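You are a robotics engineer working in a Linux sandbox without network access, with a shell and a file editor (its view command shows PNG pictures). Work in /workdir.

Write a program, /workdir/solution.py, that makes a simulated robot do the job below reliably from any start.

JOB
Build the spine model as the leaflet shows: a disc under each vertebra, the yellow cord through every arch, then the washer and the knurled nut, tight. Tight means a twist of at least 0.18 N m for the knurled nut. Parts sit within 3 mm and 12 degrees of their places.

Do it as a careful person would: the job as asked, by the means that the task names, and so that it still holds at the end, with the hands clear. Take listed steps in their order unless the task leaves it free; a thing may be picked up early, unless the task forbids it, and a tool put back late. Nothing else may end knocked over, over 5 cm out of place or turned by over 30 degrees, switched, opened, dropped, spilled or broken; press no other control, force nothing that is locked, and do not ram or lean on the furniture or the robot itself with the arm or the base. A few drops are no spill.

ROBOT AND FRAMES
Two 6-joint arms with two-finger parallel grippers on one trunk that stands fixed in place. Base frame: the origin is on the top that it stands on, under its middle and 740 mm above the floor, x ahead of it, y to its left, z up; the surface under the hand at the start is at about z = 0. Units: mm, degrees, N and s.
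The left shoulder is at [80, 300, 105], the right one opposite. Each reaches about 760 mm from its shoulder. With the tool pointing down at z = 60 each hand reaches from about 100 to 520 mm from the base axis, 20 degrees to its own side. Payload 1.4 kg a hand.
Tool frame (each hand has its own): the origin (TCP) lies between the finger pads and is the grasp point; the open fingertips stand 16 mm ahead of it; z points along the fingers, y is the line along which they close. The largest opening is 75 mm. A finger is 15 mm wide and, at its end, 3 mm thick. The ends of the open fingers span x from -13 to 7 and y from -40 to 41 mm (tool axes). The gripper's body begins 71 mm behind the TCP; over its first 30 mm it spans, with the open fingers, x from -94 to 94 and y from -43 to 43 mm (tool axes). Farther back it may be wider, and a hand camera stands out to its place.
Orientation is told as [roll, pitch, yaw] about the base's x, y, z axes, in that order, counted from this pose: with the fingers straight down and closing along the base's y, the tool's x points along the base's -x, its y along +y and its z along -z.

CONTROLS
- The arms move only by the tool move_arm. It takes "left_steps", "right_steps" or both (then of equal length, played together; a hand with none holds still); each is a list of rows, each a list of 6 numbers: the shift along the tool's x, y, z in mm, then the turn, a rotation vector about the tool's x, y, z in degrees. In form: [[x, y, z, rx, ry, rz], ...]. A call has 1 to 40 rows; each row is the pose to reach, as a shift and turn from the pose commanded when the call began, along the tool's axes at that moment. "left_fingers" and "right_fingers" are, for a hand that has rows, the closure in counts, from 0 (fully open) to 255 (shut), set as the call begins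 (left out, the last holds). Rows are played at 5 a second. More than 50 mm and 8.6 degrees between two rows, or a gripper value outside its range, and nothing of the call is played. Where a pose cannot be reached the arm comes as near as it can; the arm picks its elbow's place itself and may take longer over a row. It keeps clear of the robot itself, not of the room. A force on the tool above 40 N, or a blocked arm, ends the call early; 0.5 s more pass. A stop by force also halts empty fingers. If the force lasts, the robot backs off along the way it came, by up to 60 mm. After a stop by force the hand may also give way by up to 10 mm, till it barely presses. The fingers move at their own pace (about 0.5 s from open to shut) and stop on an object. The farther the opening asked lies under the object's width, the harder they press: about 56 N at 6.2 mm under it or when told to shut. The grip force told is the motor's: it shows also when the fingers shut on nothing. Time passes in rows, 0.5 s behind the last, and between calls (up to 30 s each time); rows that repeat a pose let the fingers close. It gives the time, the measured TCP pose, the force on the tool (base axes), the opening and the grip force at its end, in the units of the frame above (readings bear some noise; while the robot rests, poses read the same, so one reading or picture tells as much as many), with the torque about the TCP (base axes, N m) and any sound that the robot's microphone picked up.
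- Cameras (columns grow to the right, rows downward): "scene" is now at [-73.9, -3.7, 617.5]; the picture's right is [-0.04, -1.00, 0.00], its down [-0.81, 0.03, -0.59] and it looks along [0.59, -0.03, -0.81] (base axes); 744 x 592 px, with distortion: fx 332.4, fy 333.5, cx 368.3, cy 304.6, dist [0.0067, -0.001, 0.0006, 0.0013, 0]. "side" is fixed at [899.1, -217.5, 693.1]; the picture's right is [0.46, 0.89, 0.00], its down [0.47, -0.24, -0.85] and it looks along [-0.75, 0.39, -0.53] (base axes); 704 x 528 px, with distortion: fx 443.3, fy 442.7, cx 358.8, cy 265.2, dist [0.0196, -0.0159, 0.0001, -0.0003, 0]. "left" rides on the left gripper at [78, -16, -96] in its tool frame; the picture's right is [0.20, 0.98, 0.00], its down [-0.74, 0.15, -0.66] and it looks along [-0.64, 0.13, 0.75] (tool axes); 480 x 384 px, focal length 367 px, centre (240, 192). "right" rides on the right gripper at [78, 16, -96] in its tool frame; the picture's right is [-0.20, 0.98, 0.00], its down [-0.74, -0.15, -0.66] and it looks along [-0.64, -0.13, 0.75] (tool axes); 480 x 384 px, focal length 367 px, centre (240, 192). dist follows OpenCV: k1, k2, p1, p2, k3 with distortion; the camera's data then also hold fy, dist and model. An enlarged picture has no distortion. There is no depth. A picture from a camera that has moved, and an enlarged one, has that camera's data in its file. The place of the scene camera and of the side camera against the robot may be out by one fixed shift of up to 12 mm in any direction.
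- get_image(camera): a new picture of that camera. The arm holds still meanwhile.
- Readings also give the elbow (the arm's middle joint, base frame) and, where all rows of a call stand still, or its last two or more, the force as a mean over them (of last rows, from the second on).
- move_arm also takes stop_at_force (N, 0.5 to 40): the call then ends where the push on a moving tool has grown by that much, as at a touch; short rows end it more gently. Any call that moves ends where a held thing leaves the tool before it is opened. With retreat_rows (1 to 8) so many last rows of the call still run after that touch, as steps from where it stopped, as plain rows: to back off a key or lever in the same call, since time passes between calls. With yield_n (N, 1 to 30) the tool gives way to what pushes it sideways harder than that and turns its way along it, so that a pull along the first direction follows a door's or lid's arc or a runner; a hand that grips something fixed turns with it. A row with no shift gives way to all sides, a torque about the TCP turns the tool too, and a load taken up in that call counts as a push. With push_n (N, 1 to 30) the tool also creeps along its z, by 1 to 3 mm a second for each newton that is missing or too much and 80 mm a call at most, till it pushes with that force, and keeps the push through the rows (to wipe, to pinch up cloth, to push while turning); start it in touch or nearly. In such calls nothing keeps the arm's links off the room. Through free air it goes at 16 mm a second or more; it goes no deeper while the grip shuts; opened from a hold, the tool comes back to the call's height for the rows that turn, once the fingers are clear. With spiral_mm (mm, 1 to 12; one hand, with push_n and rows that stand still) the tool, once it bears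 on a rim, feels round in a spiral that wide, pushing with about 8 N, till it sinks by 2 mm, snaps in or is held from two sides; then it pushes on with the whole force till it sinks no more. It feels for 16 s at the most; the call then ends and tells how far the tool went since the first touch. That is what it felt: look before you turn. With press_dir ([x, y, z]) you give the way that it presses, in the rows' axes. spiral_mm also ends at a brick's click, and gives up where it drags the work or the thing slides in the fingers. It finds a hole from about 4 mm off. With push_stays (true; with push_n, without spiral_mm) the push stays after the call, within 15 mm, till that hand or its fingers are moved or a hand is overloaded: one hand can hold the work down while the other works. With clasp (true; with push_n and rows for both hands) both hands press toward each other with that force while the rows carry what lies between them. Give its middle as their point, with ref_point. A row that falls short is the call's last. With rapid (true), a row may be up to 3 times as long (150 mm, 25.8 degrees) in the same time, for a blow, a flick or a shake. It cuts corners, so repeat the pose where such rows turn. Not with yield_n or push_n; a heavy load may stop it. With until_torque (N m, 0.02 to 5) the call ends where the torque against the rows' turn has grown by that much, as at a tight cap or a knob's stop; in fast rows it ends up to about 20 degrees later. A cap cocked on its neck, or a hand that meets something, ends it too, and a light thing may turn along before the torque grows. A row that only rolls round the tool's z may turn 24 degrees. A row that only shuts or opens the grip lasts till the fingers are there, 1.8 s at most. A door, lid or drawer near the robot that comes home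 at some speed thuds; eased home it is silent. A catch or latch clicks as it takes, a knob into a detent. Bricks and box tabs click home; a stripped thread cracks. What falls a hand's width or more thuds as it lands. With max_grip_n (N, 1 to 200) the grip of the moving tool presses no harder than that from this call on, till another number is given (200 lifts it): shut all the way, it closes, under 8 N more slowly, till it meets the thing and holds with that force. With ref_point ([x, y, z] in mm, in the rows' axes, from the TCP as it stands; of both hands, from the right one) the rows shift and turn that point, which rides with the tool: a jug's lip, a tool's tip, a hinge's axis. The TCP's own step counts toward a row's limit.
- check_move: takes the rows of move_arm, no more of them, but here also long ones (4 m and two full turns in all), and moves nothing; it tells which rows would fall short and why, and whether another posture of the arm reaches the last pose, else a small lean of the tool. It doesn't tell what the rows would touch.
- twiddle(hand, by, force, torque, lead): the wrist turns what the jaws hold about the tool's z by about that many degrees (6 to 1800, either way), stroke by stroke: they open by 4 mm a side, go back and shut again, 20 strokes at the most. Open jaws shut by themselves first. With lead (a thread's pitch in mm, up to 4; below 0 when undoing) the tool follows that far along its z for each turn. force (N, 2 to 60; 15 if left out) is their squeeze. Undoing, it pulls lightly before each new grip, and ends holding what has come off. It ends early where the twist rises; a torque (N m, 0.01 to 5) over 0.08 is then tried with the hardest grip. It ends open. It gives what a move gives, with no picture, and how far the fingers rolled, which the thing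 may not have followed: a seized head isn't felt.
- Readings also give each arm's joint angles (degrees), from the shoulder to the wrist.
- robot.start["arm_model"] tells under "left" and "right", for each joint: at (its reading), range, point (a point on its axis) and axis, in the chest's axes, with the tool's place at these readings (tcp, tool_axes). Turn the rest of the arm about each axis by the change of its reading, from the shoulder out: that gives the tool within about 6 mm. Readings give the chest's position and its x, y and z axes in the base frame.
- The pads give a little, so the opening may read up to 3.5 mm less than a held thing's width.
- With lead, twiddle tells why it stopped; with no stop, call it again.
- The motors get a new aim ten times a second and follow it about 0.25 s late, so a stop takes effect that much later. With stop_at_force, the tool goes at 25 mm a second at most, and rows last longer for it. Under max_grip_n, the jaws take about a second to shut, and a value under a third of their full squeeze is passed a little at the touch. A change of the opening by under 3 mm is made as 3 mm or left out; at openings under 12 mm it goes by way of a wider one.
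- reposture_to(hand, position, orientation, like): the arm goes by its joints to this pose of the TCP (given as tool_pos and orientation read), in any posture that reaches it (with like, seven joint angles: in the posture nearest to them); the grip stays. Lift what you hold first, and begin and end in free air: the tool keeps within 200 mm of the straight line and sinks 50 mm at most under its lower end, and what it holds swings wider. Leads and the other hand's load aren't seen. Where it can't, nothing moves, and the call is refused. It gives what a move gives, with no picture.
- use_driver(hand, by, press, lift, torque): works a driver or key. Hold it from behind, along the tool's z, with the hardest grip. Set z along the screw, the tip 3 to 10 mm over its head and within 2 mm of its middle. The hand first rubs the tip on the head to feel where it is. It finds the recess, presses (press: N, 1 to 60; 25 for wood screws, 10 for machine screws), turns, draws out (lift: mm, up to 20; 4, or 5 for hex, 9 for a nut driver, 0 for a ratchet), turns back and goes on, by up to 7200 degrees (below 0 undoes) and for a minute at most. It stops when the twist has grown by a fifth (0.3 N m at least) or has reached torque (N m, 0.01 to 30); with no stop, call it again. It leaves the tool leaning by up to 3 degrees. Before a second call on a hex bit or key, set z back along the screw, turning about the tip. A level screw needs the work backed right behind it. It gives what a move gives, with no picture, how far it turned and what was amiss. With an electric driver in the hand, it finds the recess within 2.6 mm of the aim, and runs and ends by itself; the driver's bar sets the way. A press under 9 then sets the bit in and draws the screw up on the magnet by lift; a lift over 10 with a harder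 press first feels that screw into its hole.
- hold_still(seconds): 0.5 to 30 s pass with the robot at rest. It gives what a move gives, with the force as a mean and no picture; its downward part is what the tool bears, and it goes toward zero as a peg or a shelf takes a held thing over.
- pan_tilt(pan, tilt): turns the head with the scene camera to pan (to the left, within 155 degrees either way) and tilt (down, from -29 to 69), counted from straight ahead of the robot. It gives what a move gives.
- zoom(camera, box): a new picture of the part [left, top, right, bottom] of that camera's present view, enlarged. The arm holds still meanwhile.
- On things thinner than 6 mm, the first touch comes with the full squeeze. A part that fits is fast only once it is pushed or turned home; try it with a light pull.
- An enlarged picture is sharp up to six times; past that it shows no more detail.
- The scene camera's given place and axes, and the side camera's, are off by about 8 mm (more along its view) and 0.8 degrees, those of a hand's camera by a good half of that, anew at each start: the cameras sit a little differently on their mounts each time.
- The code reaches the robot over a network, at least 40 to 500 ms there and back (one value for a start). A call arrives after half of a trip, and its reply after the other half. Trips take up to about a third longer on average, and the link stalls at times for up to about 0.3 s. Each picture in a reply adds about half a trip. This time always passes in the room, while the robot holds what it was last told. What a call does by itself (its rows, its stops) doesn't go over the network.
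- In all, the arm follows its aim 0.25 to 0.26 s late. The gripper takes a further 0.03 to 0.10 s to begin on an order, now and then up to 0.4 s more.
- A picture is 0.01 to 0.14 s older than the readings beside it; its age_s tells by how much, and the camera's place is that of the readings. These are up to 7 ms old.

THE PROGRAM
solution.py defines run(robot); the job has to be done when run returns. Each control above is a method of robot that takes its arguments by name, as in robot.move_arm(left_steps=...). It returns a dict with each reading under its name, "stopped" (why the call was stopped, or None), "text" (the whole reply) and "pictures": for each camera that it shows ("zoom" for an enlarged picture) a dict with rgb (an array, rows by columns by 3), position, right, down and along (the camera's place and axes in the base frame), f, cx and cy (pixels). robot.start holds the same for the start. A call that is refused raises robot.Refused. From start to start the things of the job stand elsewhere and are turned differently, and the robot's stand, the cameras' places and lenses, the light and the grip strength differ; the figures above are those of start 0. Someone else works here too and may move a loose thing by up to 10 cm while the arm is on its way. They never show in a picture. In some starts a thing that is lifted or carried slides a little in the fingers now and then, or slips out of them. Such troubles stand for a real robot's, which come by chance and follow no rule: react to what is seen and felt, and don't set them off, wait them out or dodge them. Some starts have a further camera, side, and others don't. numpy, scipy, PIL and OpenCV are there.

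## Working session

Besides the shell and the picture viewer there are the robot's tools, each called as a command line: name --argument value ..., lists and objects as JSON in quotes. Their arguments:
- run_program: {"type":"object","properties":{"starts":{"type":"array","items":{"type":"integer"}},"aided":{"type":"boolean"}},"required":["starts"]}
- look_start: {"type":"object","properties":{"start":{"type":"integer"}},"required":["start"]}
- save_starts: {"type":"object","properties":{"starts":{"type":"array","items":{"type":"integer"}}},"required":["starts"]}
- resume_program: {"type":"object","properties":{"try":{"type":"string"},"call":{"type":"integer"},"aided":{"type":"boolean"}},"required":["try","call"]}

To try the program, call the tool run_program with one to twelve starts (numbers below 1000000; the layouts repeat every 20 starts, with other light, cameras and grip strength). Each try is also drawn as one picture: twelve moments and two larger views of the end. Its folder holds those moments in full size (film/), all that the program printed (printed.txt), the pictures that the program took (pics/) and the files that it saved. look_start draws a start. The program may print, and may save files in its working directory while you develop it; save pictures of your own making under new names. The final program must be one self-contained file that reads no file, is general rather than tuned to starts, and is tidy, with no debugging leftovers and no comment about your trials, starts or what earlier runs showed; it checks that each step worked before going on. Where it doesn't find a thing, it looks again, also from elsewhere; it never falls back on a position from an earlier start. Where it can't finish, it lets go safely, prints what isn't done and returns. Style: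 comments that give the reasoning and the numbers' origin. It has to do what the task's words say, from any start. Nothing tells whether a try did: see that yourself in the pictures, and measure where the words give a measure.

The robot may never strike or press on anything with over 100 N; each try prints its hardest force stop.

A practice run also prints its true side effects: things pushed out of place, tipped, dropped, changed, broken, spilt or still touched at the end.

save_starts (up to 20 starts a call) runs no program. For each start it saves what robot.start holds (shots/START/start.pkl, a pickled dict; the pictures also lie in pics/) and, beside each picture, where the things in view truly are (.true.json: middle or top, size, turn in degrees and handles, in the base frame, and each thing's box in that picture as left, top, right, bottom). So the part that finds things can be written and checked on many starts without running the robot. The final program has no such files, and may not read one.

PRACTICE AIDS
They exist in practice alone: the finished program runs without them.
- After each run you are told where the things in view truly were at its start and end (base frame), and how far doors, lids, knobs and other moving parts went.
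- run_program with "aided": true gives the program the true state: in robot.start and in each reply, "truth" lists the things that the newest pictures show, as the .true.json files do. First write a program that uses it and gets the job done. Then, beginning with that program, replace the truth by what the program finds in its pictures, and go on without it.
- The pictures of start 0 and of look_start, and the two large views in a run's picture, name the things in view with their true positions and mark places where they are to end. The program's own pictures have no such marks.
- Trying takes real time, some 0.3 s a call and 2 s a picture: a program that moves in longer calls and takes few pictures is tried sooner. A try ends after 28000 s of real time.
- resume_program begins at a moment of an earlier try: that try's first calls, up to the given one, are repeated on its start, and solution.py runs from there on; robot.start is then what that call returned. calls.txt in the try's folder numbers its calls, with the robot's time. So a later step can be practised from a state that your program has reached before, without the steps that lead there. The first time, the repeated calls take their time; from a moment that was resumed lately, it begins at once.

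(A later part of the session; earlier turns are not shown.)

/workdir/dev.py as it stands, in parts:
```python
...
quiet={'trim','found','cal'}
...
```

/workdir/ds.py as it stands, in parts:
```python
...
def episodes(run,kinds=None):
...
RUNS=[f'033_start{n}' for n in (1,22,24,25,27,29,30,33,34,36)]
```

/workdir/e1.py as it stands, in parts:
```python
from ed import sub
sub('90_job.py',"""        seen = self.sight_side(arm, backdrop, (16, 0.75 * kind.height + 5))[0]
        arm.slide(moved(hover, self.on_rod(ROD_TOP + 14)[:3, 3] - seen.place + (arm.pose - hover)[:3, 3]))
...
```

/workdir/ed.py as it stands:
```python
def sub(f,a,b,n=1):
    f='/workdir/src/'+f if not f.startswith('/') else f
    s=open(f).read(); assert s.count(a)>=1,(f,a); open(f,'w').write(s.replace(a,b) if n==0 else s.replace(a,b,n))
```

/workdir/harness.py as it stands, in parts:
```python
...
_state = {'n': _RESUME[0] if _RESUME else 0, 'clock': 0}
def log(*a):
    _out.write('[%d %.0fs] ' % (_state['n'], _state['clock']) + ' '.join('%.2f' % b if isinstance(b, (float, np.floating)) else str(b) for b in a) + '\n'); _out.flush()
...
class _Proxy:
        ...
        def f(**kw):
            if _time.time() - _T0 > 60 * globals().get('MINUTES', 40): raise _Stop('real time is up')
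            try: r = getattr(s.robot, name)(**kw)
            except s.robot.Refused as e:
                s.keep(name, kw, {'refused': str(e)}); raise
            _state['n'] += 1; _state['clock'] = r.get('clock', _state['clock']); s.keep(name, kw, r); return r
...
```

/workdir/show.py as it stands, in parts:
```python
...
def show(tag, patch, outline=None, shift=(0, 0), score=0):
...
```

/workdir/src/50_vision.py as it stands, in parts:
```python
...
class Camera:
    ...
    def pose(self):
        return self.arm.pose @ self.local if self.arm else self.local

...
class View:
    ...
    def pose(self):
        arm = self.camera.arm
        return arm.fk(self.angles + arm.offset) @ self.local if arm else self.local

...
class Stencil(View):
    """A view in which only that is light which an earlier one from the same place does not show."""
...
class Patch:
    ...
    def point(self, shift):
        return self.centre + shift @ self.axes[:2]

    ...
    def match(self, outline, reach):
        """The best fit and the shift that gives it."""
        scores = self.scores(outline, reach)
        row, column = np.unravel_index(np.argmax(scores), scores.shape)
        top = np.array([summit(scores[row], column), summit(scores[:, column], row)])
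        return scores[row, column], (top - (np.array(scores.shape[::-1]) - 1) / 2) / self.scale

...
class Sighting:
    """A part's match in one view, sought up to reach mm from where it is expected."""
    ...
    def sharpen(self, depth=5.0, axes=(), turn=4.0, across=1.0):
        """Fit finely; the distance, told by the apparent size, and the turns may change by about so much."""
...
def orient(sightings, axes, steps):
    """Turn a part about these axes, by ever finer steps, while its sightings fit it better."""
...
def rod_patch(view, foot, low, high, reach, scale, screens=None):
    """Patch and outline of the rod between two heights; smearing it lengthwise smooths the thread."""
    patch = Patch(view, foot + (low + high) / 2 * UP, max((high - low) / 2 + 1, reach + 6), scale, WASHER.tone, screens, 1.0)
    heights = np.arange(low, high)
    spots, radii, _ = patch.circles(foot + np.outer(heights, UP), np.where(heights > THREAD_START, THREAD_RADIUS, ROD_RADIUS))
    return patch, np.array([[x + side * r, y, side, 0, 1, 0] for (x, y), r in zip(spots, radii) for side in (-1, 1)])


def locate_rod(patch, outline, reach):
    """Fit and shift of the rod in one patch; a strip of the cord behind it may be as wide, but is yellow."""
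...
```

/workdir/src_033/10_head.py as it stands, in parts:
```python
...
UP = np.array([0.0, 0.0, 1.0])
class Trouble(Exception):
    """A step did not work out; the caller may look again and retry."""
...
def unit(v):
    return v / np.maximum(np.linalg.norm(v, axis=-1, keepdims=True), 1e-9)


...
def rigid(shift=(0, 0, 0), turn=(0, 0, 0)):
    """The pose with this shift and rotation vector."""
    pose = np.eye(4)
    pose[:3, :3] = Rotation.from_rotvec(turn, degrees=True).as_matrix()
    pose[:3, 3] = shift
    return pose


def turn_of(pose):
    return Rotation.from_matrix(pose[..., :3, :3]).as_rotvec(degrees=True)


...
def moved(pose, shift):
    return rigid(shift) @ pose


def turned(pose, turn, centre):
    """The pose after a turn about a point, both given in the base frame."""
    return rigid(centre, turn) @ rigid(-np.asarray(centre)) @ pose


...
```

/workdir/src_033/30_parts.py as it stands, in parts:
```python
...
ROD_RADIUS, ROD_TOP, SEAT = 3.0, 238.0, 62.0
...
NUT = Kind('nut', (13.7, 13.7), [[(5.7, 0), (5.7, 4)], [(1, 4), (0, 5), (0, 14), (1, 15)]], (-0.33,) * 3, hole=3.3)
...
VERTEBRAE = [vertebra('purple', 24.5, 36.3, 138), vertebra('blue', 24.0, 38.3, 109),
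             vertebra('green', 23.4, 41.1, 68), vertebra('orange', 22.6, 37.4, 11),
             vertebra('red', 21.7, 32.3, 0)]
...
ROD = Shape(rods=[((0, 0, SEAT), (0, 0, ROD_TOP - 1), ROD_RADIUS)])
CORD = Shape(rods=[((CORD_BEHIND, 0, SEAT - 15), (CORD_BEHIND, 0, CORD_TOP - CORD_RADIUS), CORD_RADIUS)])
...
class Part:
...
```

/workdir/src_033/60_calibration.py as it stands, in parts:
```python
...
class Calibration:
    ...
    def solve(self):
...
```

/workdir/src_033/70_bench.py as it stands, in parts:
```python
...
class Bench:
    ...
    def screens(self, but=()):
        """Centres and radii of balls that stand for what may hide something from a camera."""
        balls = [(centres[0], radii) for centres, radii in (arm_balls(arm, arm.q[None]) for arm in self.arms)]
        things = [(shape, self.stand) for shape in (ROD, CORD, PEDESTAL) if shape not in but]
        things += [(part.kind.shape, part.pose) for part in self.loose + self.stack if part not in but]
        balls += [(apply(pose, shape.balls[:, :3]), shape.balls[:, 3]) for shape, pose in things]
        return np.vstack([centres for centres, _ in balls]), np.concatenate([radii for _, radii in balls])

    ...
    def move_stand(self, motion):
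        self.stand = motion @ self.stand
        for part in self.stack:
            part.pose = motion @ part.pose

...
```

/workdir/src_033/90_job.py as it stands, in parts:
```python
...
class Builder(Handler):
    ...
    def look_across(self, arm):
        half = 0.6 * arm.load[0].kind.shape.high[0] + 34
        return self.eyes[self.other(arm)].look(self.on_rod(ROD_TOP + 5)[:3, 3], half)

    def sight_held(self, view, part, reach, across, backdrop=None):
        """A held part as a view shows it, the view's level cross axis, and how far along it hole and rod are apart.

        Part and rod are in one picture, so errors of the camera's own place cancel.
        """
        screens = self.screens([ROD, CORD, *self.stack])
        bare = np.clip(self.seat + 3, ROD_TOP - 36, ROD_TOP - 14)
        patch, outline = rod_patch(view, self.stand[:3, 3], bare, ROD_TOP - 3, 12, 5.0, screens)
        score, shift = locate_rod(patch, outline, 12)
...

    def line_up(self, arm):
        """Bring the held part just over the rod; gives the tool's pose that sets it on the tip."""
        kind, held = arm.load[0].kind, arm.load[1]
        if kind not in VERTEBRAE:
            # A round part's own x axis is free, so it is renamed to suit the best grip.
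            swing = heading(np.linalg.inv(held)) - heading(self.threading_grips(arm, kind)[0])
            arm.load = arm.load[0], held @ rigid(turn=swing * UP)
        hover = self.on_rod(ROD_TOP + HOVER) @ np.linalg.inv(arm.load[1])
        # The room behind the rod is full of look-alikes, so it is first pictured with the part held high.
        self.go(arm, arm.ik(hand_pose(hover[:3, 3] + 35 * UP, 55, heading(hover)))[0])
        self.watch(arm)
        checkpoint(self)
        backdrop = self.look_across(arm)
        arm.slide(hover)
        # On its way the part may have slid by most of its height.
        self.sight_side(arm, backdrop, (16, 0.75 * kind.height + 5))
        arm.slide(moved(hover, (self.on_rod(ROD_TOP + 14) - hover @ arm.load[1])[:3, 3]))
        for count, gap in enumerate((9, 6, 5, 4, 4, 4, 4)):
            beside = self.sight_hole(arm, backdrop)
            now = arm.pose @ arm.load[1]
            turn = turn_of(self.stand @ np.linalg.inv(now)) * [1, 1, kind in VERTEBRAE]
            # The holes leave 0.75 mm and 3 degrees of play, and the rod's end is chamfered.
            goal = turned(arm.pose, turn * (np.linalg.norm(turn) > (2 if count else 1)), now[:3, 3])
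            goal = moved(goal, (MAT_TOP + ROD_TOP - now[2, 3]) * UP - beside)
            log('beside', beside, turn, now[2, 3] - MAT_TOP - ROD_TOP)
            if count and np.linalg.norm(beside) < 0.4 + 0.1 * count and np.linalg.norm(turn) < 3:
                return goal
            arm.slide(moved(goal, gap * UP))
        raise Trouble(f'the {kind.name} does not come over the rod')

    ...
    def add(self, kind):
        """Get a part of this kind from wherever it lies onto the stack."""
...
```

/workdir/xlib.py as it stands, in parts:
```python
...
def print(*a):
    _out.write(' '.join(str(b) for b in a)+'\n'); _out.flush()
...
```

```bash
cd /workdir; python3 - <<'E'
from ed import sub
s=open('src/90_job.py').read()
a=s.index('    def sight_held'); b=s.index('    def line_up')
new='''    def sight_rod(self, view):
        """Where a view shows the rod's top, and the level axis across that line of sight."""
        bare = np.clip(self.seat + 3, ROD_TOP - 36, ROD_TOP - 14)
        patch, outline = rod_patch(view, self.stand[:3, 3], bare, ROD_TOP - 3, 12, 5.0, self.screens([ROD, CORD, *self.stack]))
        score, shift = locate_rod(patch, outline, 12)
        show('rod', patch, outline, shift, score)
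        if score < 0.35:
            raise Trouble('the rod is not where it was')
        # The cameras disagree by some mm; the stand's place is kept near their mean.
        self.move_stand(rigid((score > 0.55) * shift[0] / 4 * patch.axes[0]))
        return patch.point(shift), unit(np.cross(patch.point(shift) - patch.eye, UP))

    @staticmethod
    def sight_held(view, part, reach, across, screens=None):
        """A held part as a view shows it; across is how far it is trusted sideways."""
        rough = Sighting(view, part, reach, 2.0, screens)
        # The black nut's lean cannot be told against the black fingers, and its bore forgives 7 degrees.
        axes = np.eye(3)[:0 if part.kind is NUT else 2 + (part.kind in VERTEBRAE)]
        if isinstance(view, Stencil) and len(axes):
            # Seen nearly edge-on, a lean toward the camera looks like one away from it,
            # so only a turn within the picture is tried.
            orient([rough], [unit(rough.patch.axes[2] * [1, 1, 0]), *axes[2:]], (5, 2))
        show('rough', rough)
        if rough.score < 0.25:
            raise Trouble(f'the {part.kind.name} does not sit right in the fingers')
        fine = Sighting(view, rough.part, (across, 1), 4.0, screens).sharpen(across, axes, 3, across)
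        show('fine', fine)
        log('seen', view.camera.name, rough.score, fine.part.place - part.place, turn_of(fine.part.pose @ np.linalg.inv(part.pose)))
        return fine.part

    def sight_side(self, arm, backdrop):
        """Note how the other hand sees the part slid and tipped between the jaws.

        Gives the axis across that view, and how far along it hole and rod are apart. As both are
        in one picture, errors of the camera's own place cancel.
        """
        part, view = Part(arm.load[0].kind, arm.pose @ arm.load[1]), self.look_across(arm)
        rod, side_on = self.sight_rod(view)
        # On its way the part may have slid by most of its height.
        seen = self.sight_held(Stencil(view, backdrop), part, (16, 0.75 * part.kind.height + 5), 1.0)
        ahead = side_on @ (seen.place - rod)
        jaws, along = arm.pose[:3, 1], np.cross(arm.pose[:3, 1], UP)
        place = part.place + along * (ahead - side_on @ (part.place - self.stand[:3, 3])) / (side_on @ along)
        # The two arms disagree on heights by up to 4 mm, and the jaws hold the part midway.
        higher = seen.place[2] - part.place[2]
        place += (higher - np.clip(higher, -4, 4)) * UP + (arm.pose[:3, 3] - place) @ jaws * jaws
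        arm.load = arm.load[0], np.linalg.inv(arm.pose) @ moved(seen.pose, place - seen.place)
        return side_on, ahead

    def sight_hole(self, arm, backdrop):
        """Note how the part sits in the fingers, and give how far its hole stands beside the rod."""
        side_on, ahead = self.sight_side(arm, backdrop)
        seen = Part(arm.load[0].kind, arm.pose @ arm.load[1])
        view = self.eyes[arm].look(seen.place - 8 * UP, 0.4 * seen.kind.shape.high[0] + 30)
        rod, head_on = self.sight_rod(view)
        # The fingertips hide a small part's sides from their own camera, but they hold it midway.
        across = 1.0 if seen.kind in VERTEBRAE else 0.3
        own = self.sight_held(view, seen, (2.5 * across, seen.kind.height / 4 + 4), across,
                              self.screens([ROD, CORD, *self.stack]))
        # Each camera is believed on the lean that it sees as a turn of its picture.
        differ, sights = turn_of(seen.pose @ np.linalg.inv(own.pose)), np.cross([side_on, head_on], UP)
        turn = np.linalg.solve([*sights, UP], [sights[0] @ differ, 0, differ[2] / 2])
        arm.load = arm.load[0], np.linalg.inv(arm.pose) @ turned(own.pose, turn, own.place)
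        return np.linalg.solve([side_on, head_on, UP], [ahead, head_on @ (own.place - rod), 0])

'''
open('src/90_job.py','w').write(s[:a]+new+s[b:])
sub('90_job.py','''        # On its way the part may have slid by most of its height.
        self.sight_side(arm, backdrop, (16, 0.75 * kind.height + 5))
''','''        self.sight_side(arm, backdrop)
''')
E
cat > t12.py <<'E'
"""run the present sight_hole on recorded line-ups; prints the implied tool target (should be constant)"""
from ds import *
import sys,re,dev
k=int(sys.argv[1]); dev._state['shown']=f'/tmp/shown{k}.pkl'; os.system(f'rm -f /tmp/shown{k}.pkl'); quiet.add('seen')
for run in (sys.argv[2:] or RUNS)[k::2]:
    T=[(int(m[1]),m[2]) for l in open(f'runs/{run}/out.txt') if (m:=re.match(r'\[(\d+) \d+s\] (lower.*|TROUBLE.*|seated.*)',l))]
    for call,job,arm,S in episodes(run):
        kind=arm.load[0].kind; L=[]
        def look(*a,**kw): return next(S)[1]
        for e in job.eyes.values(): e.look=look
        why=''
        try:
            back=look(); 
            def across(a,f=[None]): return f[0]
            cur=[look()]; job.look_across=lambda a:cur[0]
            job.sight_side(arm,back)
            while True:
                cur[0]=look(); b=job.sight_hole(arm,back)
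                ax=np.array([np.cross(arm.pose[:3,1],UP),arm.pose[:3,1]]); now=arm.pose@arm.load[1]
                if not L: h0=arm.load[1]
                L.append([*(ax@b),*(ax@((arm.pose@h0)[:3,3]-b)),*(ax@turn_of(now@np.linalg.inv(arm.pose@h0))),(now-arm.pose@h0)[2,3]])
        except StopIteration: pass
        except Trouble as t: why=str(t)
        ev=[t for n,t in T if n>call][:2]; z=[float(re.findall(r'-?\d+\.?\d*',t)[3]) for t in ev if t.startswith('lower')] if ev and ev[0].startswith('lower') else []
        res='----' if not z else 'TIP ' if z[0]>9 else 'LEDG' if max(z)>20 else 'ok  '
        if L:
            L=np.array(L); print(res,run[9:],call,kind.name[:3],arm.name[0],'last',L[-1,:2].round(1),'spread',np.ptp(L[:,2:],axis=0).round(1),'seq',np.hypot(*L[:,:2].T).round(1),why,flush=True)
        elif why: print(res,run[9:],call,kind.name[:3],why)
E
(python3 t12.py 0 > /tmp/a0.txt & python3 t12.py 1 > /tmp/a1.txt; wait); cat /tmp/a0.txt /tmp/a1.txt | grep -v '^ok' | sort -s -k1,1 | cut -c1-170; cat /tmp/a0.txt /tmp/a1.txt | grep '^ok' | head -20
```

```text
---- 1 79 dis r last [-0.7  0.2] spread [0. 0. 0. 0. 0.] seq [0.7] 
---- 1 149 dis l last [ 1.1 -1.1] spread [ 3.5 21.7  1.1  1.   0.5] seq [0.9 0.1 4.6 1.2 0.7 0.7 1.6] 
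---- 1 262 dis r last [1.4 0.3] spread [0. 0. 0. 0. 0.] seq [1.5] 
---- 1 656 dis r last [-0.6  1.4] spread [0.2 2.5 0.2 0.8 0.3] seq [1.  1.5] 
---- 1 700 dis r last [ 0.4 -0.1] spread [0. 0. 0. 0. 0.] seq [0.4] 
---- 1 733 dis r last [1.9 0.2] spread [0. 0. 0. 0. 0.] seq [1.9] 
---- 1 744 dis r last [-0.1 -0.4] spread [0. 0. 0. 0. 0.] seq [0.4] 
---- 1 777 dis r last [ 1.8 -0.1] spread [0. 0. 0. 0. 0.] seq [1.8] 
---- 1 787 dis r last [0.2 0.9] spread [0. 0. 0. 0. 0.] seq [0.9] 
---- 27 151 dis l last [-0.4 -1.9] spread [1.4 4.2 1.7 0.5 0.7] seq [0.6 1.6 2.2 0.9 1.1 1.7 1.9] 
---- 27 179 dis l last [ 0.4 -3. ] spread [ 1.7 19.2  4.2  1.2  1.7] seq [0.7 0.4 1.1 1.5 2.9 2.7 3. ] 
---- 27 229 dis r last [2. 1.] spread [ 1.7 14.4  0.1  0.8  0.5] seq [3.5 1.1 1.6 1.8 1.2 2.4 2.3] 
---- 27 257 dis r last [-1.4 -1.6] spread [1.  3.6 0.3 1.7 0.5] seq [0.1 0.6 1.3 1.3 4.2 3.2 2.1] 
---- 27 696 was l last [-0.1 -0.1] spread [ 2.3 15.   3.5  1.   4.5] seq [7.1 8.2 6.8 3.2 1.4 1.1 0.1] 
---- 27 760 nut l last [-1.3  0.5] spread [1.5 2.4 0.  0.  2.2] seq [1.3 0.9 2.2 1.  1.6 1.8 1.4] 
---- 30 444 was l last [-9.7 -1.1] spread [0.7 1.2 0.1 0.4 0.5] seq [6.9 9.7] 
---- 30 457 was l last [-8.1 -1. ] spread [1.6 6.  0.3 0.6 0.5] seq [3.5 0.2 8.1] 
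---- 30 578 was l last [-7.5 -1.7] spread [2.6 8.7 0.1 0.2 0.7] seq [6.3 9.1 7.7] 
---- 34 134 dis r last [-0.1  1.2] spread [1.2 1.4 0.4 1.6 0.5] seq [2.6 0.8 1.8 1.4 1.  1.6 1.2] 
---- 22 491 was l last [15.2  1.8] spread [ 5.9 46.9  1.7  0.5  0.5] seq [ 8.1  9.7 13.4 15.3] 
---- 22 514 was l last [14.7 -3.1] spread [0. 0. 0. 0. 0.] seq [15.] 
---- 29 466 dis r last [0.8 0.2] spread [1.2 4.9 0.3 1.  0.3] seq [1.1 1.5 0.6 1.3 1.6 3.  0.8] 
---- 29 652 ora l last [ 2.9 -1.2] spread [1.8 3.8 0.7 4.  0.3] seq [2.6 0.7 1.9 3.  2.  2.7 3.2] 
---- 29 898 was l last [-0.2 -0.3] spread [ 6.3 13.5  0.1  0.7  0.8] seq [4.  1.  0.6 0.9 0.6 1.4 0.4] 
---- 29 925 was the washer does not sit right in the fingers
---- 33 494 was l last [ 0.7 -0.9] spread [ 3.5 20.1  0.7  0.8  0.6] seq [16.2  4.6  5.3  2.2  1.1  3.4  1.1] 
---- 33 551 was l last [ 1.4 -0.2] spread [ 3.4 41.4  1.8  0.7  0.8] seq [8.3 5.6 1.1 1.9 0.9 1.  1.4] 
---- 36 132 dis r last [-1.6 -1.6] spread [0.8 3.3 0.4 1.1 0.4] seq [2.2 1.7 0.8 1.4 1.5 2.2 2.3] 
---- 36 303 gre the rod is not where it was
---- 36 462 red r last [0.6 1.1] spread [ 3.4 18.7  4.4  3.1  1. ] seq [3.6 2.4 0.3 1.  1.7 2.4 1.2] 
LEDG 1 199 dis l last [-0.2 -0. ] spread [1.  2.5 0.1 0.4 0.1] seq [2.3 1.5 0.2] 
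LEDG 1 216 dis l last [-0.6 -0.3] spread [1.9 3.6 1.2 2.  0.5] seq [0.6 0.8 1.3 1.3 0.6] 
LEDG 1 366 blu r last [-0.6 -0.4] spread [ 8.5 30.8  2.   1.   0.6] seq [2.  0.6 0.7 1.4 0.7] 
LEDG 1 543 ora l last [-0.4 -2.1] spread [0.3 2.5 0.1 0.5 0.4] seq [2.4 3.5 2.2] 
LEDG 1 561 ora l last [-1.4 -0.3] spread [0.8 3.5 1.3 2.4 1.1] seq [2.9 1.7 0.8 1.4 0.5 1.2 1.5] 
LEDG 27 307 dis l last [-0.4 -0.3] spread [0.4 0.4 0.1 0.3 0.1] seq [0.4 0.6 0.8 0.5] 
LEDG 27 532 ora l last [-1.4 -1.4] spread [2.  7.5 0.5 1.  0.7] seq [3.3 1.3 1.7 2.  2. ] 
LEDG 30 343 dis r last [0.6 0.3] spread [1.  1.8 0.8 0.2 0.6] seq [1.1 1.1 0.5 0.7] 
LEDG 34 162 dis r last [-0.2 -0.3] spread [0.7 1.8 0.2 1.5 0.4] seq [1.5 1.2 0.3] 
LEDG 22 341 ora l last [-0.9 -0.8] spread [2.3 2.1 0.3 0.3 0.2] seq [2.1 2.6 1.2] 
LEDG 25 322 ora l last [0.2 0. ] spread [1.7 0.9 0.4 1.3 0.2] seq [1.  1.1 0.2] 
LEDG 25 340 ora l last [-0.9 -0.1] spread [1.7 7.2 0.4 0.3 0.7] seq [0.8 1.9 0.9 0.7 1.7 0.9] 
LEDG 29 158 dis l last [0.2 0.5] spread [0.9 4.  0.2 0.3 0.5] seq [2.4 2.4 0.5] 
LEDG 29 215 dis l last [-0.4  0.1] spread [0.3 1.2 0.3 0.2 0.3] seq [1.3 1.3 1.2 0.4] 
LEDG 29 337 dis r last [-0.1  0.4] spread [1.4 0.5 0.  0.2 0.8] seq [1.  2.4 1.5 0.4] 
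LEDG 29 564 ora l last [-1.5  1.8] spread [1.2 8.  1.  1.7 0.5] seq [3.9 2.4 1.2 0.9 2.4] 
LEDG 29 625 ora l last [-1.   0.4] spread [2.2 4.6 0.2 0.9 0.4] seq [2.5 1.4 1.1 1.2 1.6 1.1] 
LEDG 29 750 dis l last [-0.4  0.7] spread [0.6 0.1 0.2 0.3 0.7] seq [2.5 0.8] 
LEDG 33 200 blu l last [-0.2 -0.3] spread [ 2.5 11.3  0.7  1.4  0.4] seq [1.3 1.  1.1 0.3] 
LEDG 33 340 dis r last [0.9 0.3] spread [0.7 4.9 0.3 0.9 0.6] seq [1.8 0.8 0.9 0.9] 
LEDG 36 382 ora l last [-0.4  0. ] spread [0.2 6.2 0.8 0.9 0.9] seq [2.4 1.9 1.9 0.4] 
TIP  1 120 dis l last [-0.7  0.3] spread [1.8 9.3 4.8 0.5 0.6] seq [1.4 2.  0.7 0.8 2.3 1.4 0.7] 
TIP  27 556 ora l last [-0.6  0.3] spread [ 3.1 10.5  0.3  0.9  0.8] seq [2.9 1.5 1.5 1.5 1.6 0.7] 
TIP  34 367 ora l last [-1.3  0.7] spread [1.7 1.  0.6 0.9 0.7] seq [1.6 1.  1.4 1.5] 
TIP  22 384 dis l last [-14.1  -0.5] spread [15.6  1.4  1.2 10.4  2.3] seq [ 1.6  1.1  1.8  0.9 14.1] 
TIP  29 176 dis l last [-0.  -0.2] spread [0.5 1.  0.2 0.5 0.1] seq [1.2 1.4 0.2] 
TIP  29 236 dis l last [-0.2  0.7] spread [0.4 1.7 0.3 0.5 0.4] seq [1.2 1.1 0.8 0.9 0.8] 
TIP  29 440 dis r last [-0.4  0.2] spread [3.8 4.5 0.1 0.7 0.3] seq [6.1 2.7 0.8 0.6 1.  0.5] 
TIP  29 765 dis l last [-0.5 -0.9] spread [1.5 2.6 0.2 0.5 0.5] seq [0.6 0.5 1.5 1.6 0.9 0.8 1.1] 
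TIP  33 114 pur r last [-0.5  0.4] spread [ 3.5 19.3  0.6  3.6  0.4] seq [2.7 2.4 0.8 1.9 1.8 1.9 0.6] 
TIP  36 195 blu l last [ 0.  -0.1] spread [1.4 3.6 1.6 1.2 1. ] seq [2.5 1.5 0.9 0.1] 
TIP  36 242 dis l last [0.1 0.3] spread [1.1 3.2 0.2 0.3 0.4] seq [1.  0.8 0.3] 
ok   1 273 dis r last [ 0.3 -0. ] spread [0.8 4.4 0.4 4.4 0.5] seq [1.7 1.1 1.9 1.4 0.3] 
ok   1 309 pur r last [-0.2  0.1] spread [1.1 8.2 0.2 0.5 0.3] seq [2.8 1.2 0.2] 
ok   1 339 dis l last [ 0.1 -0.4] spread [0.5 1.1 0.2 0.3 0.2] seq [1.1 0.5] 
ok   1 390 blu r last [-0.1  0.3] spread [0.4 1.  1.  0.5 0.7] seq [1.8 1.2 0.3] 
ok   1 419 dis l last [-0.5 -0.2] spread [1.6 2.6 0.3 0.9 0.9] seq [1.3 1.6 1.6 0.5] 
ok   1 468 gre l last [-0.3  0. ] spread [2.5 8.9 0.2 1.7 0.7] seq [3.3 1.9 0.3] 
ok   1 497 dis l last [0.2 0.4] spread [0.7 2.5 0.2 0.7 0.1] seq [2.1 1.4 2.  0.5] 
ok   1 613 ora l last [-0.   0.3] spread [1.9 6.4 0.4 0.5 0.6] seq [0.6 0.6 0.7 0.7 0.3] 
ok   24 75 dis r last [ 0.5 -0.5] spread [0.7 4.3 0.2 0.2 0.3] seq [2.2 2.1 0.9 0.7] 
ok   24 121 pur r last [-0.5  0.1] spread [3.9 8.2 0.1 0.8 0.1] seq [2.1 0.5] 
ok   24 152 dis l last [ 0.1 -0.5] spread [0.3 1.9 0.2 0.4 0.1] seq [3.7 0.5] 
ok   24 194 blu l last [ 0.5 -0.5] spread [2.8 7.  0.3 0.1 0.9] seq [0.5 1.3 0.7] 
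ok   24 212 blu l last [-0.1  0.8] spread [0.3 0.8 0.4 0.3 0.9] seq [0.7 1.2 0.8] 
ok   24 242 dis r last [ 0.9 -0.7] spread [0.8 3.  0.9 0.9 0.4] seq [2.7 1.5 2.  0.5 0.6 1.1] 
ok   24 280 gre r last [-0.2 -0.1] spread [ 2.9 10.5  0.1  0.   0.2] seq [1.1 0.2] 
ok   24 307 dis l last [-0.4  0.2] spread [ 0.6 18.2  0.4  0.8  0.2] seq [1.  2.1 1.3 1.8 0.5] 
ok   24 359 ora l last [0.5 0.5] spread [2.8 4.3 0.7 0.2 0.4] seq [1.6 0.9 0.7] 
ok   24 389 dis l last [0.1 0.2] spread [0.8 9.8 0.3 0.4 0.6] seq [0.4 0.3 1.2 0.3] 
ok   24 438 red l last [0.2 0.4] spread [2.3 7.7 0.6 1.1 0.7] seq [2.5 1.  1.  1.4 1.7 0.4] 
ok   24 475 was l last [-0.4 -0.4] spread [0.5 0.5 0.3 0.2 0.4] seq [2.5 0.5] 
```

```bash
cd /workdir; awk -F'[][ ]+' '$2>=180 && $2<=204' runs/033_start27/out.txt | grep -e trim -e beside | sed -E 's/trim left \[[^]]*\]//' | cut -c1-200; echo;  awk -F'[][ ]+' '$2>=652 && $2<=677' runs/033_start29/out.txt | grep -e trim -e beside | sed -E 's/trim left \[[^]]*\]//' | cut -c1-200; echo;  awk -F'[][ ]+' '$2>=133 && $2<=157' runs/033_start36/out.txt | grep -e trim -e beside | sed -E 's/trim right \[[^]]*\]//' | cut -c1-200
```

```text
[181 283s]  [-1.  1.  1.  1. -1.  1.] [-0.27  0.31  0.52  0.06 -0.59  0.39] [ 0.24  0.25 -0.08 -0.51 -0.22  0.02]
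[183 285s]  [ 1. -1.  1. -1. -1.  1.] [ 0.2  -0.79  0.66 -1.1  -0.67  0.18] [-0.   -0.    0.13  0.13 -0.09 -0.21]
[185 285s] beside [ 0.75 -0.04  0.  ] [-0.34  0.67 -0.  ] 15.13
[186 286s]  [ 1.  -1.   1.  -1.   0.8  1. ] [ 0.24 -0.33  0.15 -0.67  0.41  0.19] [ 0.04  0.46 -0.49  0.43  0.09 -0.01]
[188 286s] beside [-1.12 -0.77  0.  ] [ 1.43 -0.58 -0.  ] 9.73
[189 287s]  [-1. -1.  1. -1. -1. -1.] [-0.32 -0.44  0.38 -1.03 -0.38 -0.19] [-0.05 -0.03  0.16 -0.29  0.28  0.16]
[191 287s] beside [-1.29  0.16  0.  ] [-0.26  0.86  0.  ] 6.63
[192 289s]  [-1.   -0.19  1.   -1.   -1.   -1.  ] [-0.11  0.02 -0.11 -0.44 -0.11 -0.27] [ 0.2   0.05 -0.46  0.52  0.3  -0.06]
[194 289s] beside [ 1.19 -0.14  0.  ] [ 1.8  -0.64  0.  ] 3.14
[195 291s]  [ 1. -1. -1.  1.  1.  1.] [ 0.24 -0.59 -0.85  0.34  0.17  0.29] [-0.09 -0.16  0.43 -0.26 -0.61  0.1 ]
[197 291s] beside [2.31 2.28 0.  ] [-0.53  1.44 -0.  ] 6.75
[198 292s]  [ 1. -1.  1. -1.  1.  1.] [ 0.39 -0.57  0.45 -0.62  0.57  0.41] [ 0.14 -0.    0.29 -0.    0.35  0.13]
[200 292s] beside [ 0.04 -1.19  0.  ] [-2.27  4.45  0.  ] 4.12
[201 294s]  [-1.  1. -1.  1. -1.  1.] [-0.38  0.24 -0.43  0.39 -0.56  0.52] [-0.27 -0.2   0.35  0.03 -0.21  0.15]
[203 294s] beside [-1.62 -3.1   0.  ] [ 3.25 -4.03  0.  ] 5.28
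[204 296s]  [ 1. -1.  1. -1.  1. -1.] [ 0.21 -0.65  0.59 -0.85  0.7  -0.45] [ 0.02 -0.01 -0.02 -0.25  0.34 -0.41]

[652 918s] trim right [ 31.   -14.33  84.48  73.6   60.85 -33.86] [ 1. -1.  1. -1.  1.  1.] [ 0.61 -0.03 -0.47  0.01  1.17  0.92] [ 0.57  0.29 -0.65  0.5   0.22  0.3 ]
[654 920s]  [-1.  1.  1.  1. -1.  1.] [-0.32  0.29  0.4   0.2  -0.6   0.22] [-0.36  0.2  -0.04 -0.08 -0.65 -0.19]
[656 922s]  [-1. -1.  1. -1. -1. -1.] [-0.52 -1.03  0.6  -1.07 -0.83 -0.45] [-0.21 -0.26  0.2   0.05 -0.25 -0.04]
[658 922s] beside [ 0.02 -2.5   0.  ] [-0.29  0.5   0.27] 13.78
[659 924s]  [-1. -1.  1. -1. -1. -1.] [-0.35 -0.96  0.58 -1.03 -0.79 -0.43] [ 0.14  0.04 -0.01  0.04  0.02  0.02]
[661 924s] beside [0.8  0.66 0.  ] [-0.29  0.66  0.14] 9.21
[662 925s]  [ 1. -1.  1. -1.  1.  1.] [ 0.42 -0.87  0.25 -1.01  0.43  0.41] [-0.07  0.1  -0.32  0.03 -0.09  0.18]
[664 925s] beside [0.68 2.59 0.  ] [-0.87  1.13  1.25] 4.68
[665 927s]  [ 1.  1. -1.  1.  1.  1.] [ 0.27  0.24 -0.32 -0.3   0.51  0.24] [-0.16 -0.02 -0.08 -0.56  0.08 -0.14]
[667 927s] beside [-2.52  0.66  0.  ] [-0.96  0.66  0.93] 3.44
[668 929s]  [-1.   1.  -1.   0.4 -1.  -1. ] [-0.26  0.63 -0.98 -0.36 -0.25 -0.24] [ 0.21  0.4  -0.67  0.13  0.52  0.22]
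[670 929s] beside [-1.4   1.14  0.  ] [-1.35  0.26  1.42] 2.08
[671 931s]  [-1.  1. -1.  1. -1. -1.] [ 0.05  0.61 -1.22  0.25 -0.22 -0.41] [ 0.34  0.08 -0.41  0.45  0.1  -0.1 ]
[673 931s] beside [1.58 0.81 0.  ] [-1.21  0.24  1.27] 2.69
[674 932s]  [ 1.  1. -1.  1.  1.  1.] [ 0.46 -0.01 -0.28  0.05  0.51  0.26] [-0.08 -0.61  0.83 -0.07 -0.24 -0.02]
[676 932s] beside [ 2.21 -2.38  0.  ] [-0.83  0.58  0.87] 5.37
[677 934s]  [ 1. -1.  1. -1.  1.  1.] [ 0.42 -1.14  0.57 -0.88  0.62  0.4 ] [-0.05 -0.09  0.27  0.18  0.07  0.11]

[134 276s]  [-1.  1. -1.  1. -1.  1.] [-0.32  0.69 -0.74  0.72 -0.59  0.43] [-0.38  0.28  0.04  0.07 -0.29 -0.06]
[136 279s]  [-1. -1.  1. -1. -1.  1.] [-0.17 -0.8   0.24 -0.36 -0.31  0.26] [ 0.14 -0.65 -0.18  0.22  0.25 -0.17]
[138 279s] beside [2.16 1.33 0.  ] [ 1.39 -1.38  0.  ] 7.91
[139 281s]  [ 1. -1.  1. -1.  1.  1.] [ 0.17 -0.63  0.3  -0.65  0.46  0.22] [-0.14  0.15  0.05 -0.29 -0.22 -0.06]
[141 281s] beside [-1.04 -1.2   0.  ] [-0.16 -0.14  0.  ] 9.83
[142 284s]  [ 1. -1.  1. -1.  1.  1.] [ 0.07 -0.53 -0.04 -0.53  0.41  0.19] [-0.11  0.13 -0.33  0.08 -0.05 -0.03]
[144 284s] beside [-0.64 -0.2   0.  ] [ 0.11 -0.22  0.  ] 4.92
[145 287s]  [-0.31  1.   -1.   -0.87  0.09  0.03] [-0.14  0.44 -0.73 -0.18 -0.05 -0.22] [-0.07  0.    0.22  0.29 -0.05 -0.05]
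[147 287s] beside [0.5  1.53 0.  ] [-0.4   0.34  0.  ] 7.35
[148 289s]  [-1. -1.  1. -1. -1. -1.] [-0.41 -1.09  0.61 -0.78 -0.62 -0.44] [-0.12 -0.54  0.55 -0.23 -0.08  0.01]
[150 289s] beside [0.54 1.59 0.  ] [-0.02  0.05  0.  ] 3.10
[151 291s]  [-1. -1.  1.  1. -1. -1.] [-0.28 -0.55 -0.1   0.62 -0.51 -0.17] [ 0.12  0.44 -0.61  0.17 -0.04  0.27]
[153 291s] beside [-0.78 -1.99  0.  ] [ 0.11 -0.01 -0.  ] 3.78
[154 294s]  [ 1.    1.   -1.    1.    0.93  1.  ] [ 0.18  0.89 -1.33  0.69  0.31  0.16] [ 0.07  0.41 -0.47  0.08 -0.02 -0.17]
[156 294s] beside [-0.64 -2.04  0.  ] [0.1  0.03 0.  ] 3.69
[157 296s]  [ 1.  1. -1.  1.  1.  1.] [ 0.32  0.75 -1.16  0.7   0.49  0.3 ] [ 0.15 -0.07  0.09  0.03  0.11  0.12]
```

```bash
cd /workdir; grep -h -B4 'catches' runs/033_start24/out.txt | grep -v trim | cut -c1-150;  grep -h -B5 -E '^\[(600|829) .*catches' runs/033_start29/out.txt | grep -v trim| cut -c1-150; ./py "
L=[(n,t,i) for n,t,i in stream('/tmp/shown1.pkl')]
seen=[];ims=[];run=0;last=0
for n,t,i in L:
    if n<last-50: run+=1
    last=n
    if t=='rough' and ((run==0 and n in(397,400,401)) or (run==2 and n in (443,445,446,928,930,931))) or (run==4 and n==306): ims.append(cv2.imdecode(i,1))
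mont(ims,'/tmp/a.png',5,300)"
```

```text
[206 353s] beside [ 0.17 -0.49  0.  ] [-0.32 -0.13  0.19] 5.85
[206 353s] checkpoint
[207 356s] lower 224.00 [1.33 0.24 0.52] [0.7, -1.5, 1.6]
[208 359s] lower 191.00 [0.73 0.26 8.09] [-1.6, -0.1, 0.6]
[209 361s] TROUBLE the blue vertebra catches on its way down
[597 836s] seen left 0.67 [ 1.09 -1.3   0.03] [ 1.91 -1.11 -1.25] rod 0.67 0.08
[597 836s] beside [-0.28 -0.27  0.  ] [ 0.31 -0.62 -0.68] 8.61
[597 836s] checkpoint
[598 840s] lower 224.00 [-0.25 -0.36  0.86] [-0.3, -1.4, 0.9]
[599 842s] lower 191.00 [-0.65 -1.06  9.52] [-0.8, -2.1, 2.1]
[600 844s] TROUBLE the orange vertebra catches on its way down
--
[826 1140s] seen left 0.53 [-0.    0.19  0.08] [0.08 0.39 0.  ] rod 0.73 -0.47
[826 1140s] beside [-0.25  0.07  0.  ] [-0.3  -0.17  0.  ] 9.62
[826 1140s] checkpoint
[827 1143s] lower 224.00 [ 0.79 -0.06 -0.96] [0.7, -1.6, 1.6]
[828 1146s] lower 191.00 [ 1.85 -1.35  8.27] [-1.3, -0.2, 0.8]
[829 1148s] TROUBLE the disc catches on its way down
```

View /tmp/a.png

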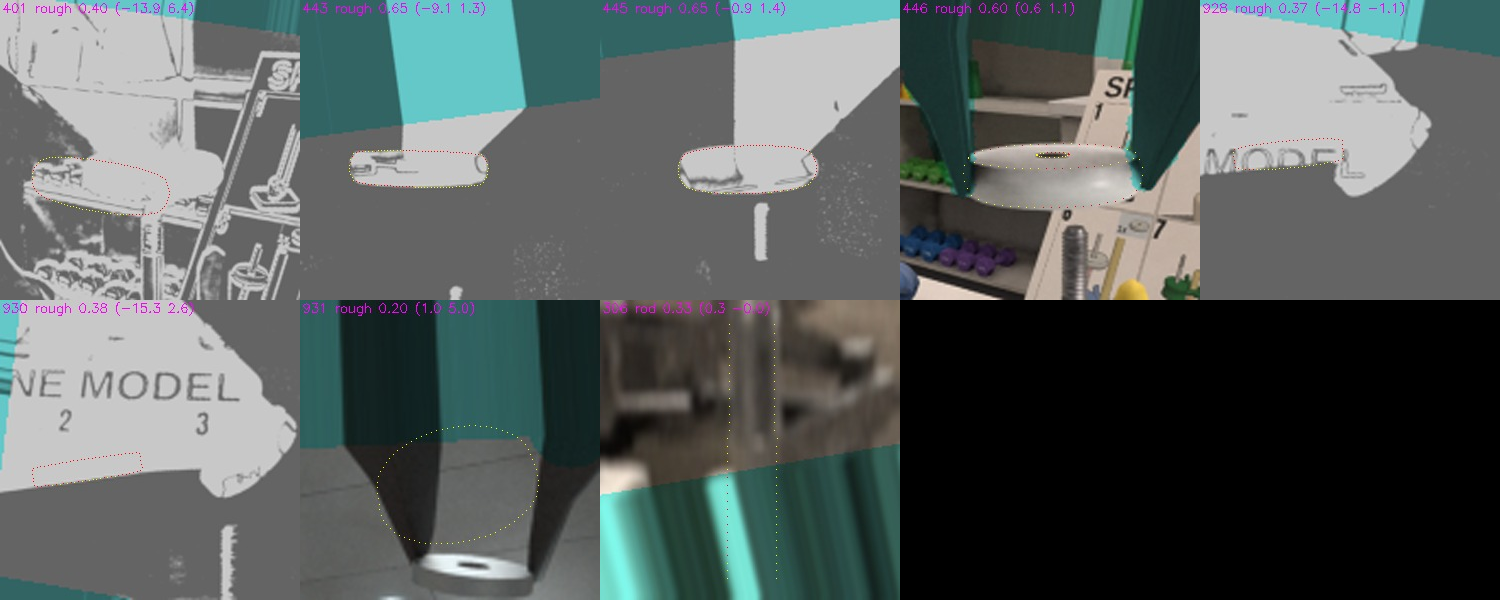

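```bash
cd /workdir; for r in 24 27 36; do ./o 033_start$r | awk '/] steady/{f=1} f' | cut -c1-210 | awk 'NR<8 || /stroke/ && n++>12 || /tighten/ && m++>-1 {print}' | tail -14; echo; done; ./py "
for run in ('033_start24','033_start27','033_start36'):
    C=[c for c in stream(f'runs/{run}/replay.pkl') if 'refused' not in c[2]]
    for i,c in enumerate(C):
        if c[1].get('until_torque'):
            h='left' if 'left_steps' in c[1] else 'right'
            print(len(c[1][h+'_steps']),C[i-2][2][h+'_torque'][2],C[i-1][2][h+'_torque'][2],c[2][h+'_torque'][2],C[i+1][2][h+'_torque'][2],c[2][h+'_force'],c[2][h+'_width'],bool(c[2]['stopped']),end=' | ')
    print()
"
```

```text
[530 818s] steady left [298.97  69.38  37.91] [ 0.   -0.74 -0.67] [-2.38  1.47  1.56] 0.88 [0.5, -0.5, 14.0]
[534 823s] checkpoint
[534 823s] swing right [118.24] [-9.76]
[539 829s] nut 0.79 [0.07 1.88 2.1 ] washer 0.16 1.59
[541 832s] nut 0.65 [-0.47 -1.28 -0.77] washer 0.04 3.06
[543 838s] nut 0.70 [-2.22  0.4  -1.26] washer 0.33 6.92
[546 848s] stroke 2182.33 127.93 25.60 True 0
[602 1066s] stroke 388.51 128.24 25.70 True 0
[606 1085s] stroke 260.27 128.05 25.70 True 0
[610 1102s] stroke 132.22 127.66 27.40 True 0
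[614 1118s] stroke 4.56 128.02 27.40 True 0
[652 1165s] tighten 0.02 [0.   0.04 0.14 0.18 0.2  0.27 0.33] 25.20 50.80
[652 1165s] stroke -123.46 43.68 25.20 False 0.30

[816 1087s] checkpoint
[816 1087s] swing left [13.96] [-114.04]
[821 1094s] nut 0.74 [0.2  0.88 2.95] washer 0.32 2.43
[823 1097s] nut 0.72 [-1.91  0.32 -1.32] washer 0.45 6.88
[825 1103s] nut 0.68 [ 3.23  1.23 -0.21] washer 0.37 2.69
[828 1113s] stroke 1721.30 128.07 25.60 True 0
[983 1440s] tighten 0.01 [ 0.    0.04  0.02  0.02  0.03 -0.02 -0.04 -0.04 -0.04 -0.05 -0.06 -0.06 -0.04 -0.01 -0.04 -0.02 -0.02  0.02 -0.   -0.03] 27.10 51.10
[983 1440s] stroke -67.41 122.11 27.10 True 0.03
[1086 1564s] tighten 0.02 [ 0.   -0.02 -0.03 -0.02 -0.03 -0.03 -0.04 -0.04 -0.06 -0.07 -0.08 -0.08 -0.07 -0.07 -0.04 -0.03 -0.04 -0.03 -0.03  0.01] 25.10 51.00
[1086 1564s] stroke -189.53 121.64 25.10 True 0.01
[1189 1688s] tighten 0.03 [ 0.   -0.    0.02 -0.   -0.01 -0.03 -0.04 -0.05 -0.04 -0.06 -0.09 -0.08 -0.07 -0.09 -0.06 -0.07 -0.11 -0.03 -0.02 -0.04] 27.00 50.30
[1189 1688s] stroke -311.16 121.29 27.00 True 0.01
[1242 1754s] tighten 0.02 [0.   0.05 0.1  0.09 0.12 0.14 0.17 0.19 0.24 0.33] 25.10 51.30
[1242 1754s] stroke -432.45 60.98 25.10 False 0.29

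[760 1380s] tighten 0.02 [ 0.   -0.01 -0.01 -0.   -0.02  0.   -0.01 -0.05 -0.06 -0.05 -0.05 -0.04 -0.06 -0.04 -0.01 -0.04 -0.02  0.01 -0.01 -0.01] 25.00 47.80
[863 1531s] tighten 0.04 [ 0.    0.01 -0.05  0.02 -0.01 -0.   -0.01 -0.04 -0.04 -0.04 -0.08 -0.07 -0.06 -0.06 -0.05 -0.05 -0.01 -0.02 -0.04 -0.  ] 26.60 56.30
[966 1681s] tighten 0.04 [ 0.   -0.04 -0.03 -0.02 -0.01 -0.03 -0.05 -0.04 -0.07 -0.06 -0.08 -0.08 -0.07 -0.07 -0.08 -0.05 -0.05 -0.07 -0.04 -0.02] 25.00 56.30
[1069 1832s] tighten 0.04 [ 0.   -0.    0.01 -0.01 -0.02 -0.02 -0.03 -0.03 -0.06 -0.06 -0.06 -0.04 -0.05 -0.05 -0.03 -0.05 -0.02 -0.04 -0.02 -0.03] 26.60 56.40
[1172 1982s] tighten 0.04 [ 0.   -0.05 -0.06 -0.03 -0.01 -0.03 -0.02 -0.04 -0.03 -0.04 -0.07 -0.07 -0.08 -0.07 -0.07 -0.07 -0.06 -0.04 -0.05 -0.03] 25.00 55.80
[1172 1982s] stroke -498.55 121.28 25.00 True 0.00
[1275 2133s] tighten 0.02 [ 0.   -0.03 -0.03  0.02  0.    0.   -0.02 -0.04 -0.03 -0.03 -0.02 -0.03 -0.05 -0.05 -0.05 -0.04 -0.04 -0.04 -0.04 -0.02] 26.80 55.90
[1275 2133s] stroke -619.82 120.83 26.80 True 0.01
[1378 2283s] tighten 0.01 [ 0.    0.05  0.03  0.02  0.03  0.    0.02  0.02 -0.   -0.03 -0.03 -0.02 -0.01 -0.03 -0.04 -0.01 -0.03 -0.02 -0.03  0.01] 25.00 55.80
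[1378 2283s] stroke -740.65 121.30 25.00 True 0.04
[1481 2434s] tighten 0.03 [ 0.    0.04  0.04  0.    0.01  0.01 -0.   -0.   -0.02 -0.03 -0.07 -0.04 -0.03  0.01  0.02  0.04  0.14  0.22  0.13  0.04] 26.60 56.40
[1481 2434s] stroke -861.95 120.80 26.60 False 0.18
[1499 2464s] tighten 0.02 [0.   0.29 0.27] 25.60 55.60
[1499 2464s] stroke -982.75 18.07 25.60 False 0.28

23 0.01 -0.13 0.01 0.04 [4.1, -1.8, -2.0] 25.6 False | 23 -0.02 -0.09 0.1 -0.01 [4.0, -1.4, -1.1] 25.6 False | 23 0.0 -0.02 0.02 -0.02 [3.9, -3.6, -2.4] 25.7 False | 23 -0.03 -0.01 0.04 -0.01 [3.6, -0.7, -0.6] 25.6 False | 23 -0.04 0.03 0.08 0.01 [2.8, -1.9, -1.4] 25.6 False | 23 -0.01 -0.06 0.02 -0.02 [1.9, -4.0, -0.6] 25.7 False | 23 0.0 -0.06 0.03 0.0 [1.2, -4.8, 0.8] 25.6 False | 23 0.0 -0.02 0.05 0.01 [3.0, -1.9, -0.6] 25.7 False | 23 0.0 0.0 0.11 0.01 [4.6, -2.0, -0.9] 25.7 False | 23 0.0 0.09 0.0 0.03 [4.9, -2.8, -0.5] 25.7 False | 23 -0.04 0.02 0.03 0.0 [5.2, 0.1, -0.4] 25.7 False | 23 0.01 0.0 0.07 0.0 [-0.2, 0.2, 1.1] 25.6 False | 23 -0.02 0.04 0.02 -0.03 [3.3, -2.3, 0.1] 25.6 False | 23 0.0 0.04 0.09 -0.01 [6.1, -1.7, -0.3] 25.6 False | 23 0.03 0.01 0.0 0.0 [4.4, -1.9, 0.6] 25.7 False | 23 0.01 -0.04 0.11 -0.02 [5.5, -2.5, -1.8] 25.7 False | 23 0.01 0.07 0.1 0.02 [2.5, -1.8, 0.1] 27.4 False | 23 -0.02 -0.07 0.0 0.0 [3.5, -0.9, 0.7] 27.4 False | 
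24 0.03 -0.03 0.04 0.05 [-4.1, -2.0, 0.7] 25.6 False | 23 -0.02 0.04 0.03 0.04 [-4.7, 0.5, 0.3] 25.6 False | 23 -0.03 0.05 0.05 0.03 [-3.0, 0.0, 0.3] 25.6 False | 23 -0.02 -0.01 0.03 -0.01 [-1.1, -1.7, 0.0] 25.9 False | 24 -0.01 -0.01 0.02 0.01 [-3.0, 0.9, -0.1] 26.2 False | 23 -0.02 -0.04 0.01 0.0 [-3.4, 0.3, 0.2] 27.0 False | 24 -0.03 -0.02 0.02 -0.01 [-3.4, 0.5, 1.1] 27.4 False | 23 0.02 0.01 0.03 0.03 [-4.8, -0.2, 0.1] 27.4 False | 23 -0.05 -0.04 0.01 0.03 [-4.4, -1.4, -0.2] 25.6 False | 23 -0.03 0.01 0.04 0.03 [-3.1, -0.6, -0.5] 25.6 False | 24 -0.03 -0.04 0.0 0.02 [-1.3, 0.9, -0.1] 25.8 False | 23 -0.01 0.0 0.02 0.03 [-4.2, -0.4, -0.6] 25.8 False | 23 -0.01 0.01 -0.03 0.02 [-1.6, -0.6, 0.6] 25.6 False | 23 -0.03 0.01 0.02 0.02 [-2.2, 0.1, 0.5] 26.2 False | 
23 -0.01 0.0 0.05 0.04 [-2.3, -2.0, 0.9] 25.7 False | 23 -0.05 0.01 0.06 -0.01 [-2.6, -1.0, 0.2] 25.6 False | 23 -0.02 0.01 0.04 0.03 [-3.5, -3.0, 0.7] 25.7 False | 23 0.01 0.03 0.05 0.01 [-2.0, -2.6, -0.6] 25.9 False | 23 -0.01 0.02 0.03 0.02 [-2.6, -1.7, 0.1] 26.6 False | 23 -0.03 0.0 0.04 0.02 [-5.5, -1.8, -0.6] 26.8 False | 23 -0.03 0.03 0.07 0.03 [-2.2, -0.4, 0.0] 27.5 False | 23 -0.04 0.04 0.04 0.03 [-1.5, -0.2, 0.6] 27.2 False | 23 -0.03 -0.03 0.04 0.0 [-3.0, -3.0, -0.8] 25.6 False | 23 -0.01 0.02 0.05 0.0 [-3.6, -2.5, 0.7] 25.6 False | 
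```

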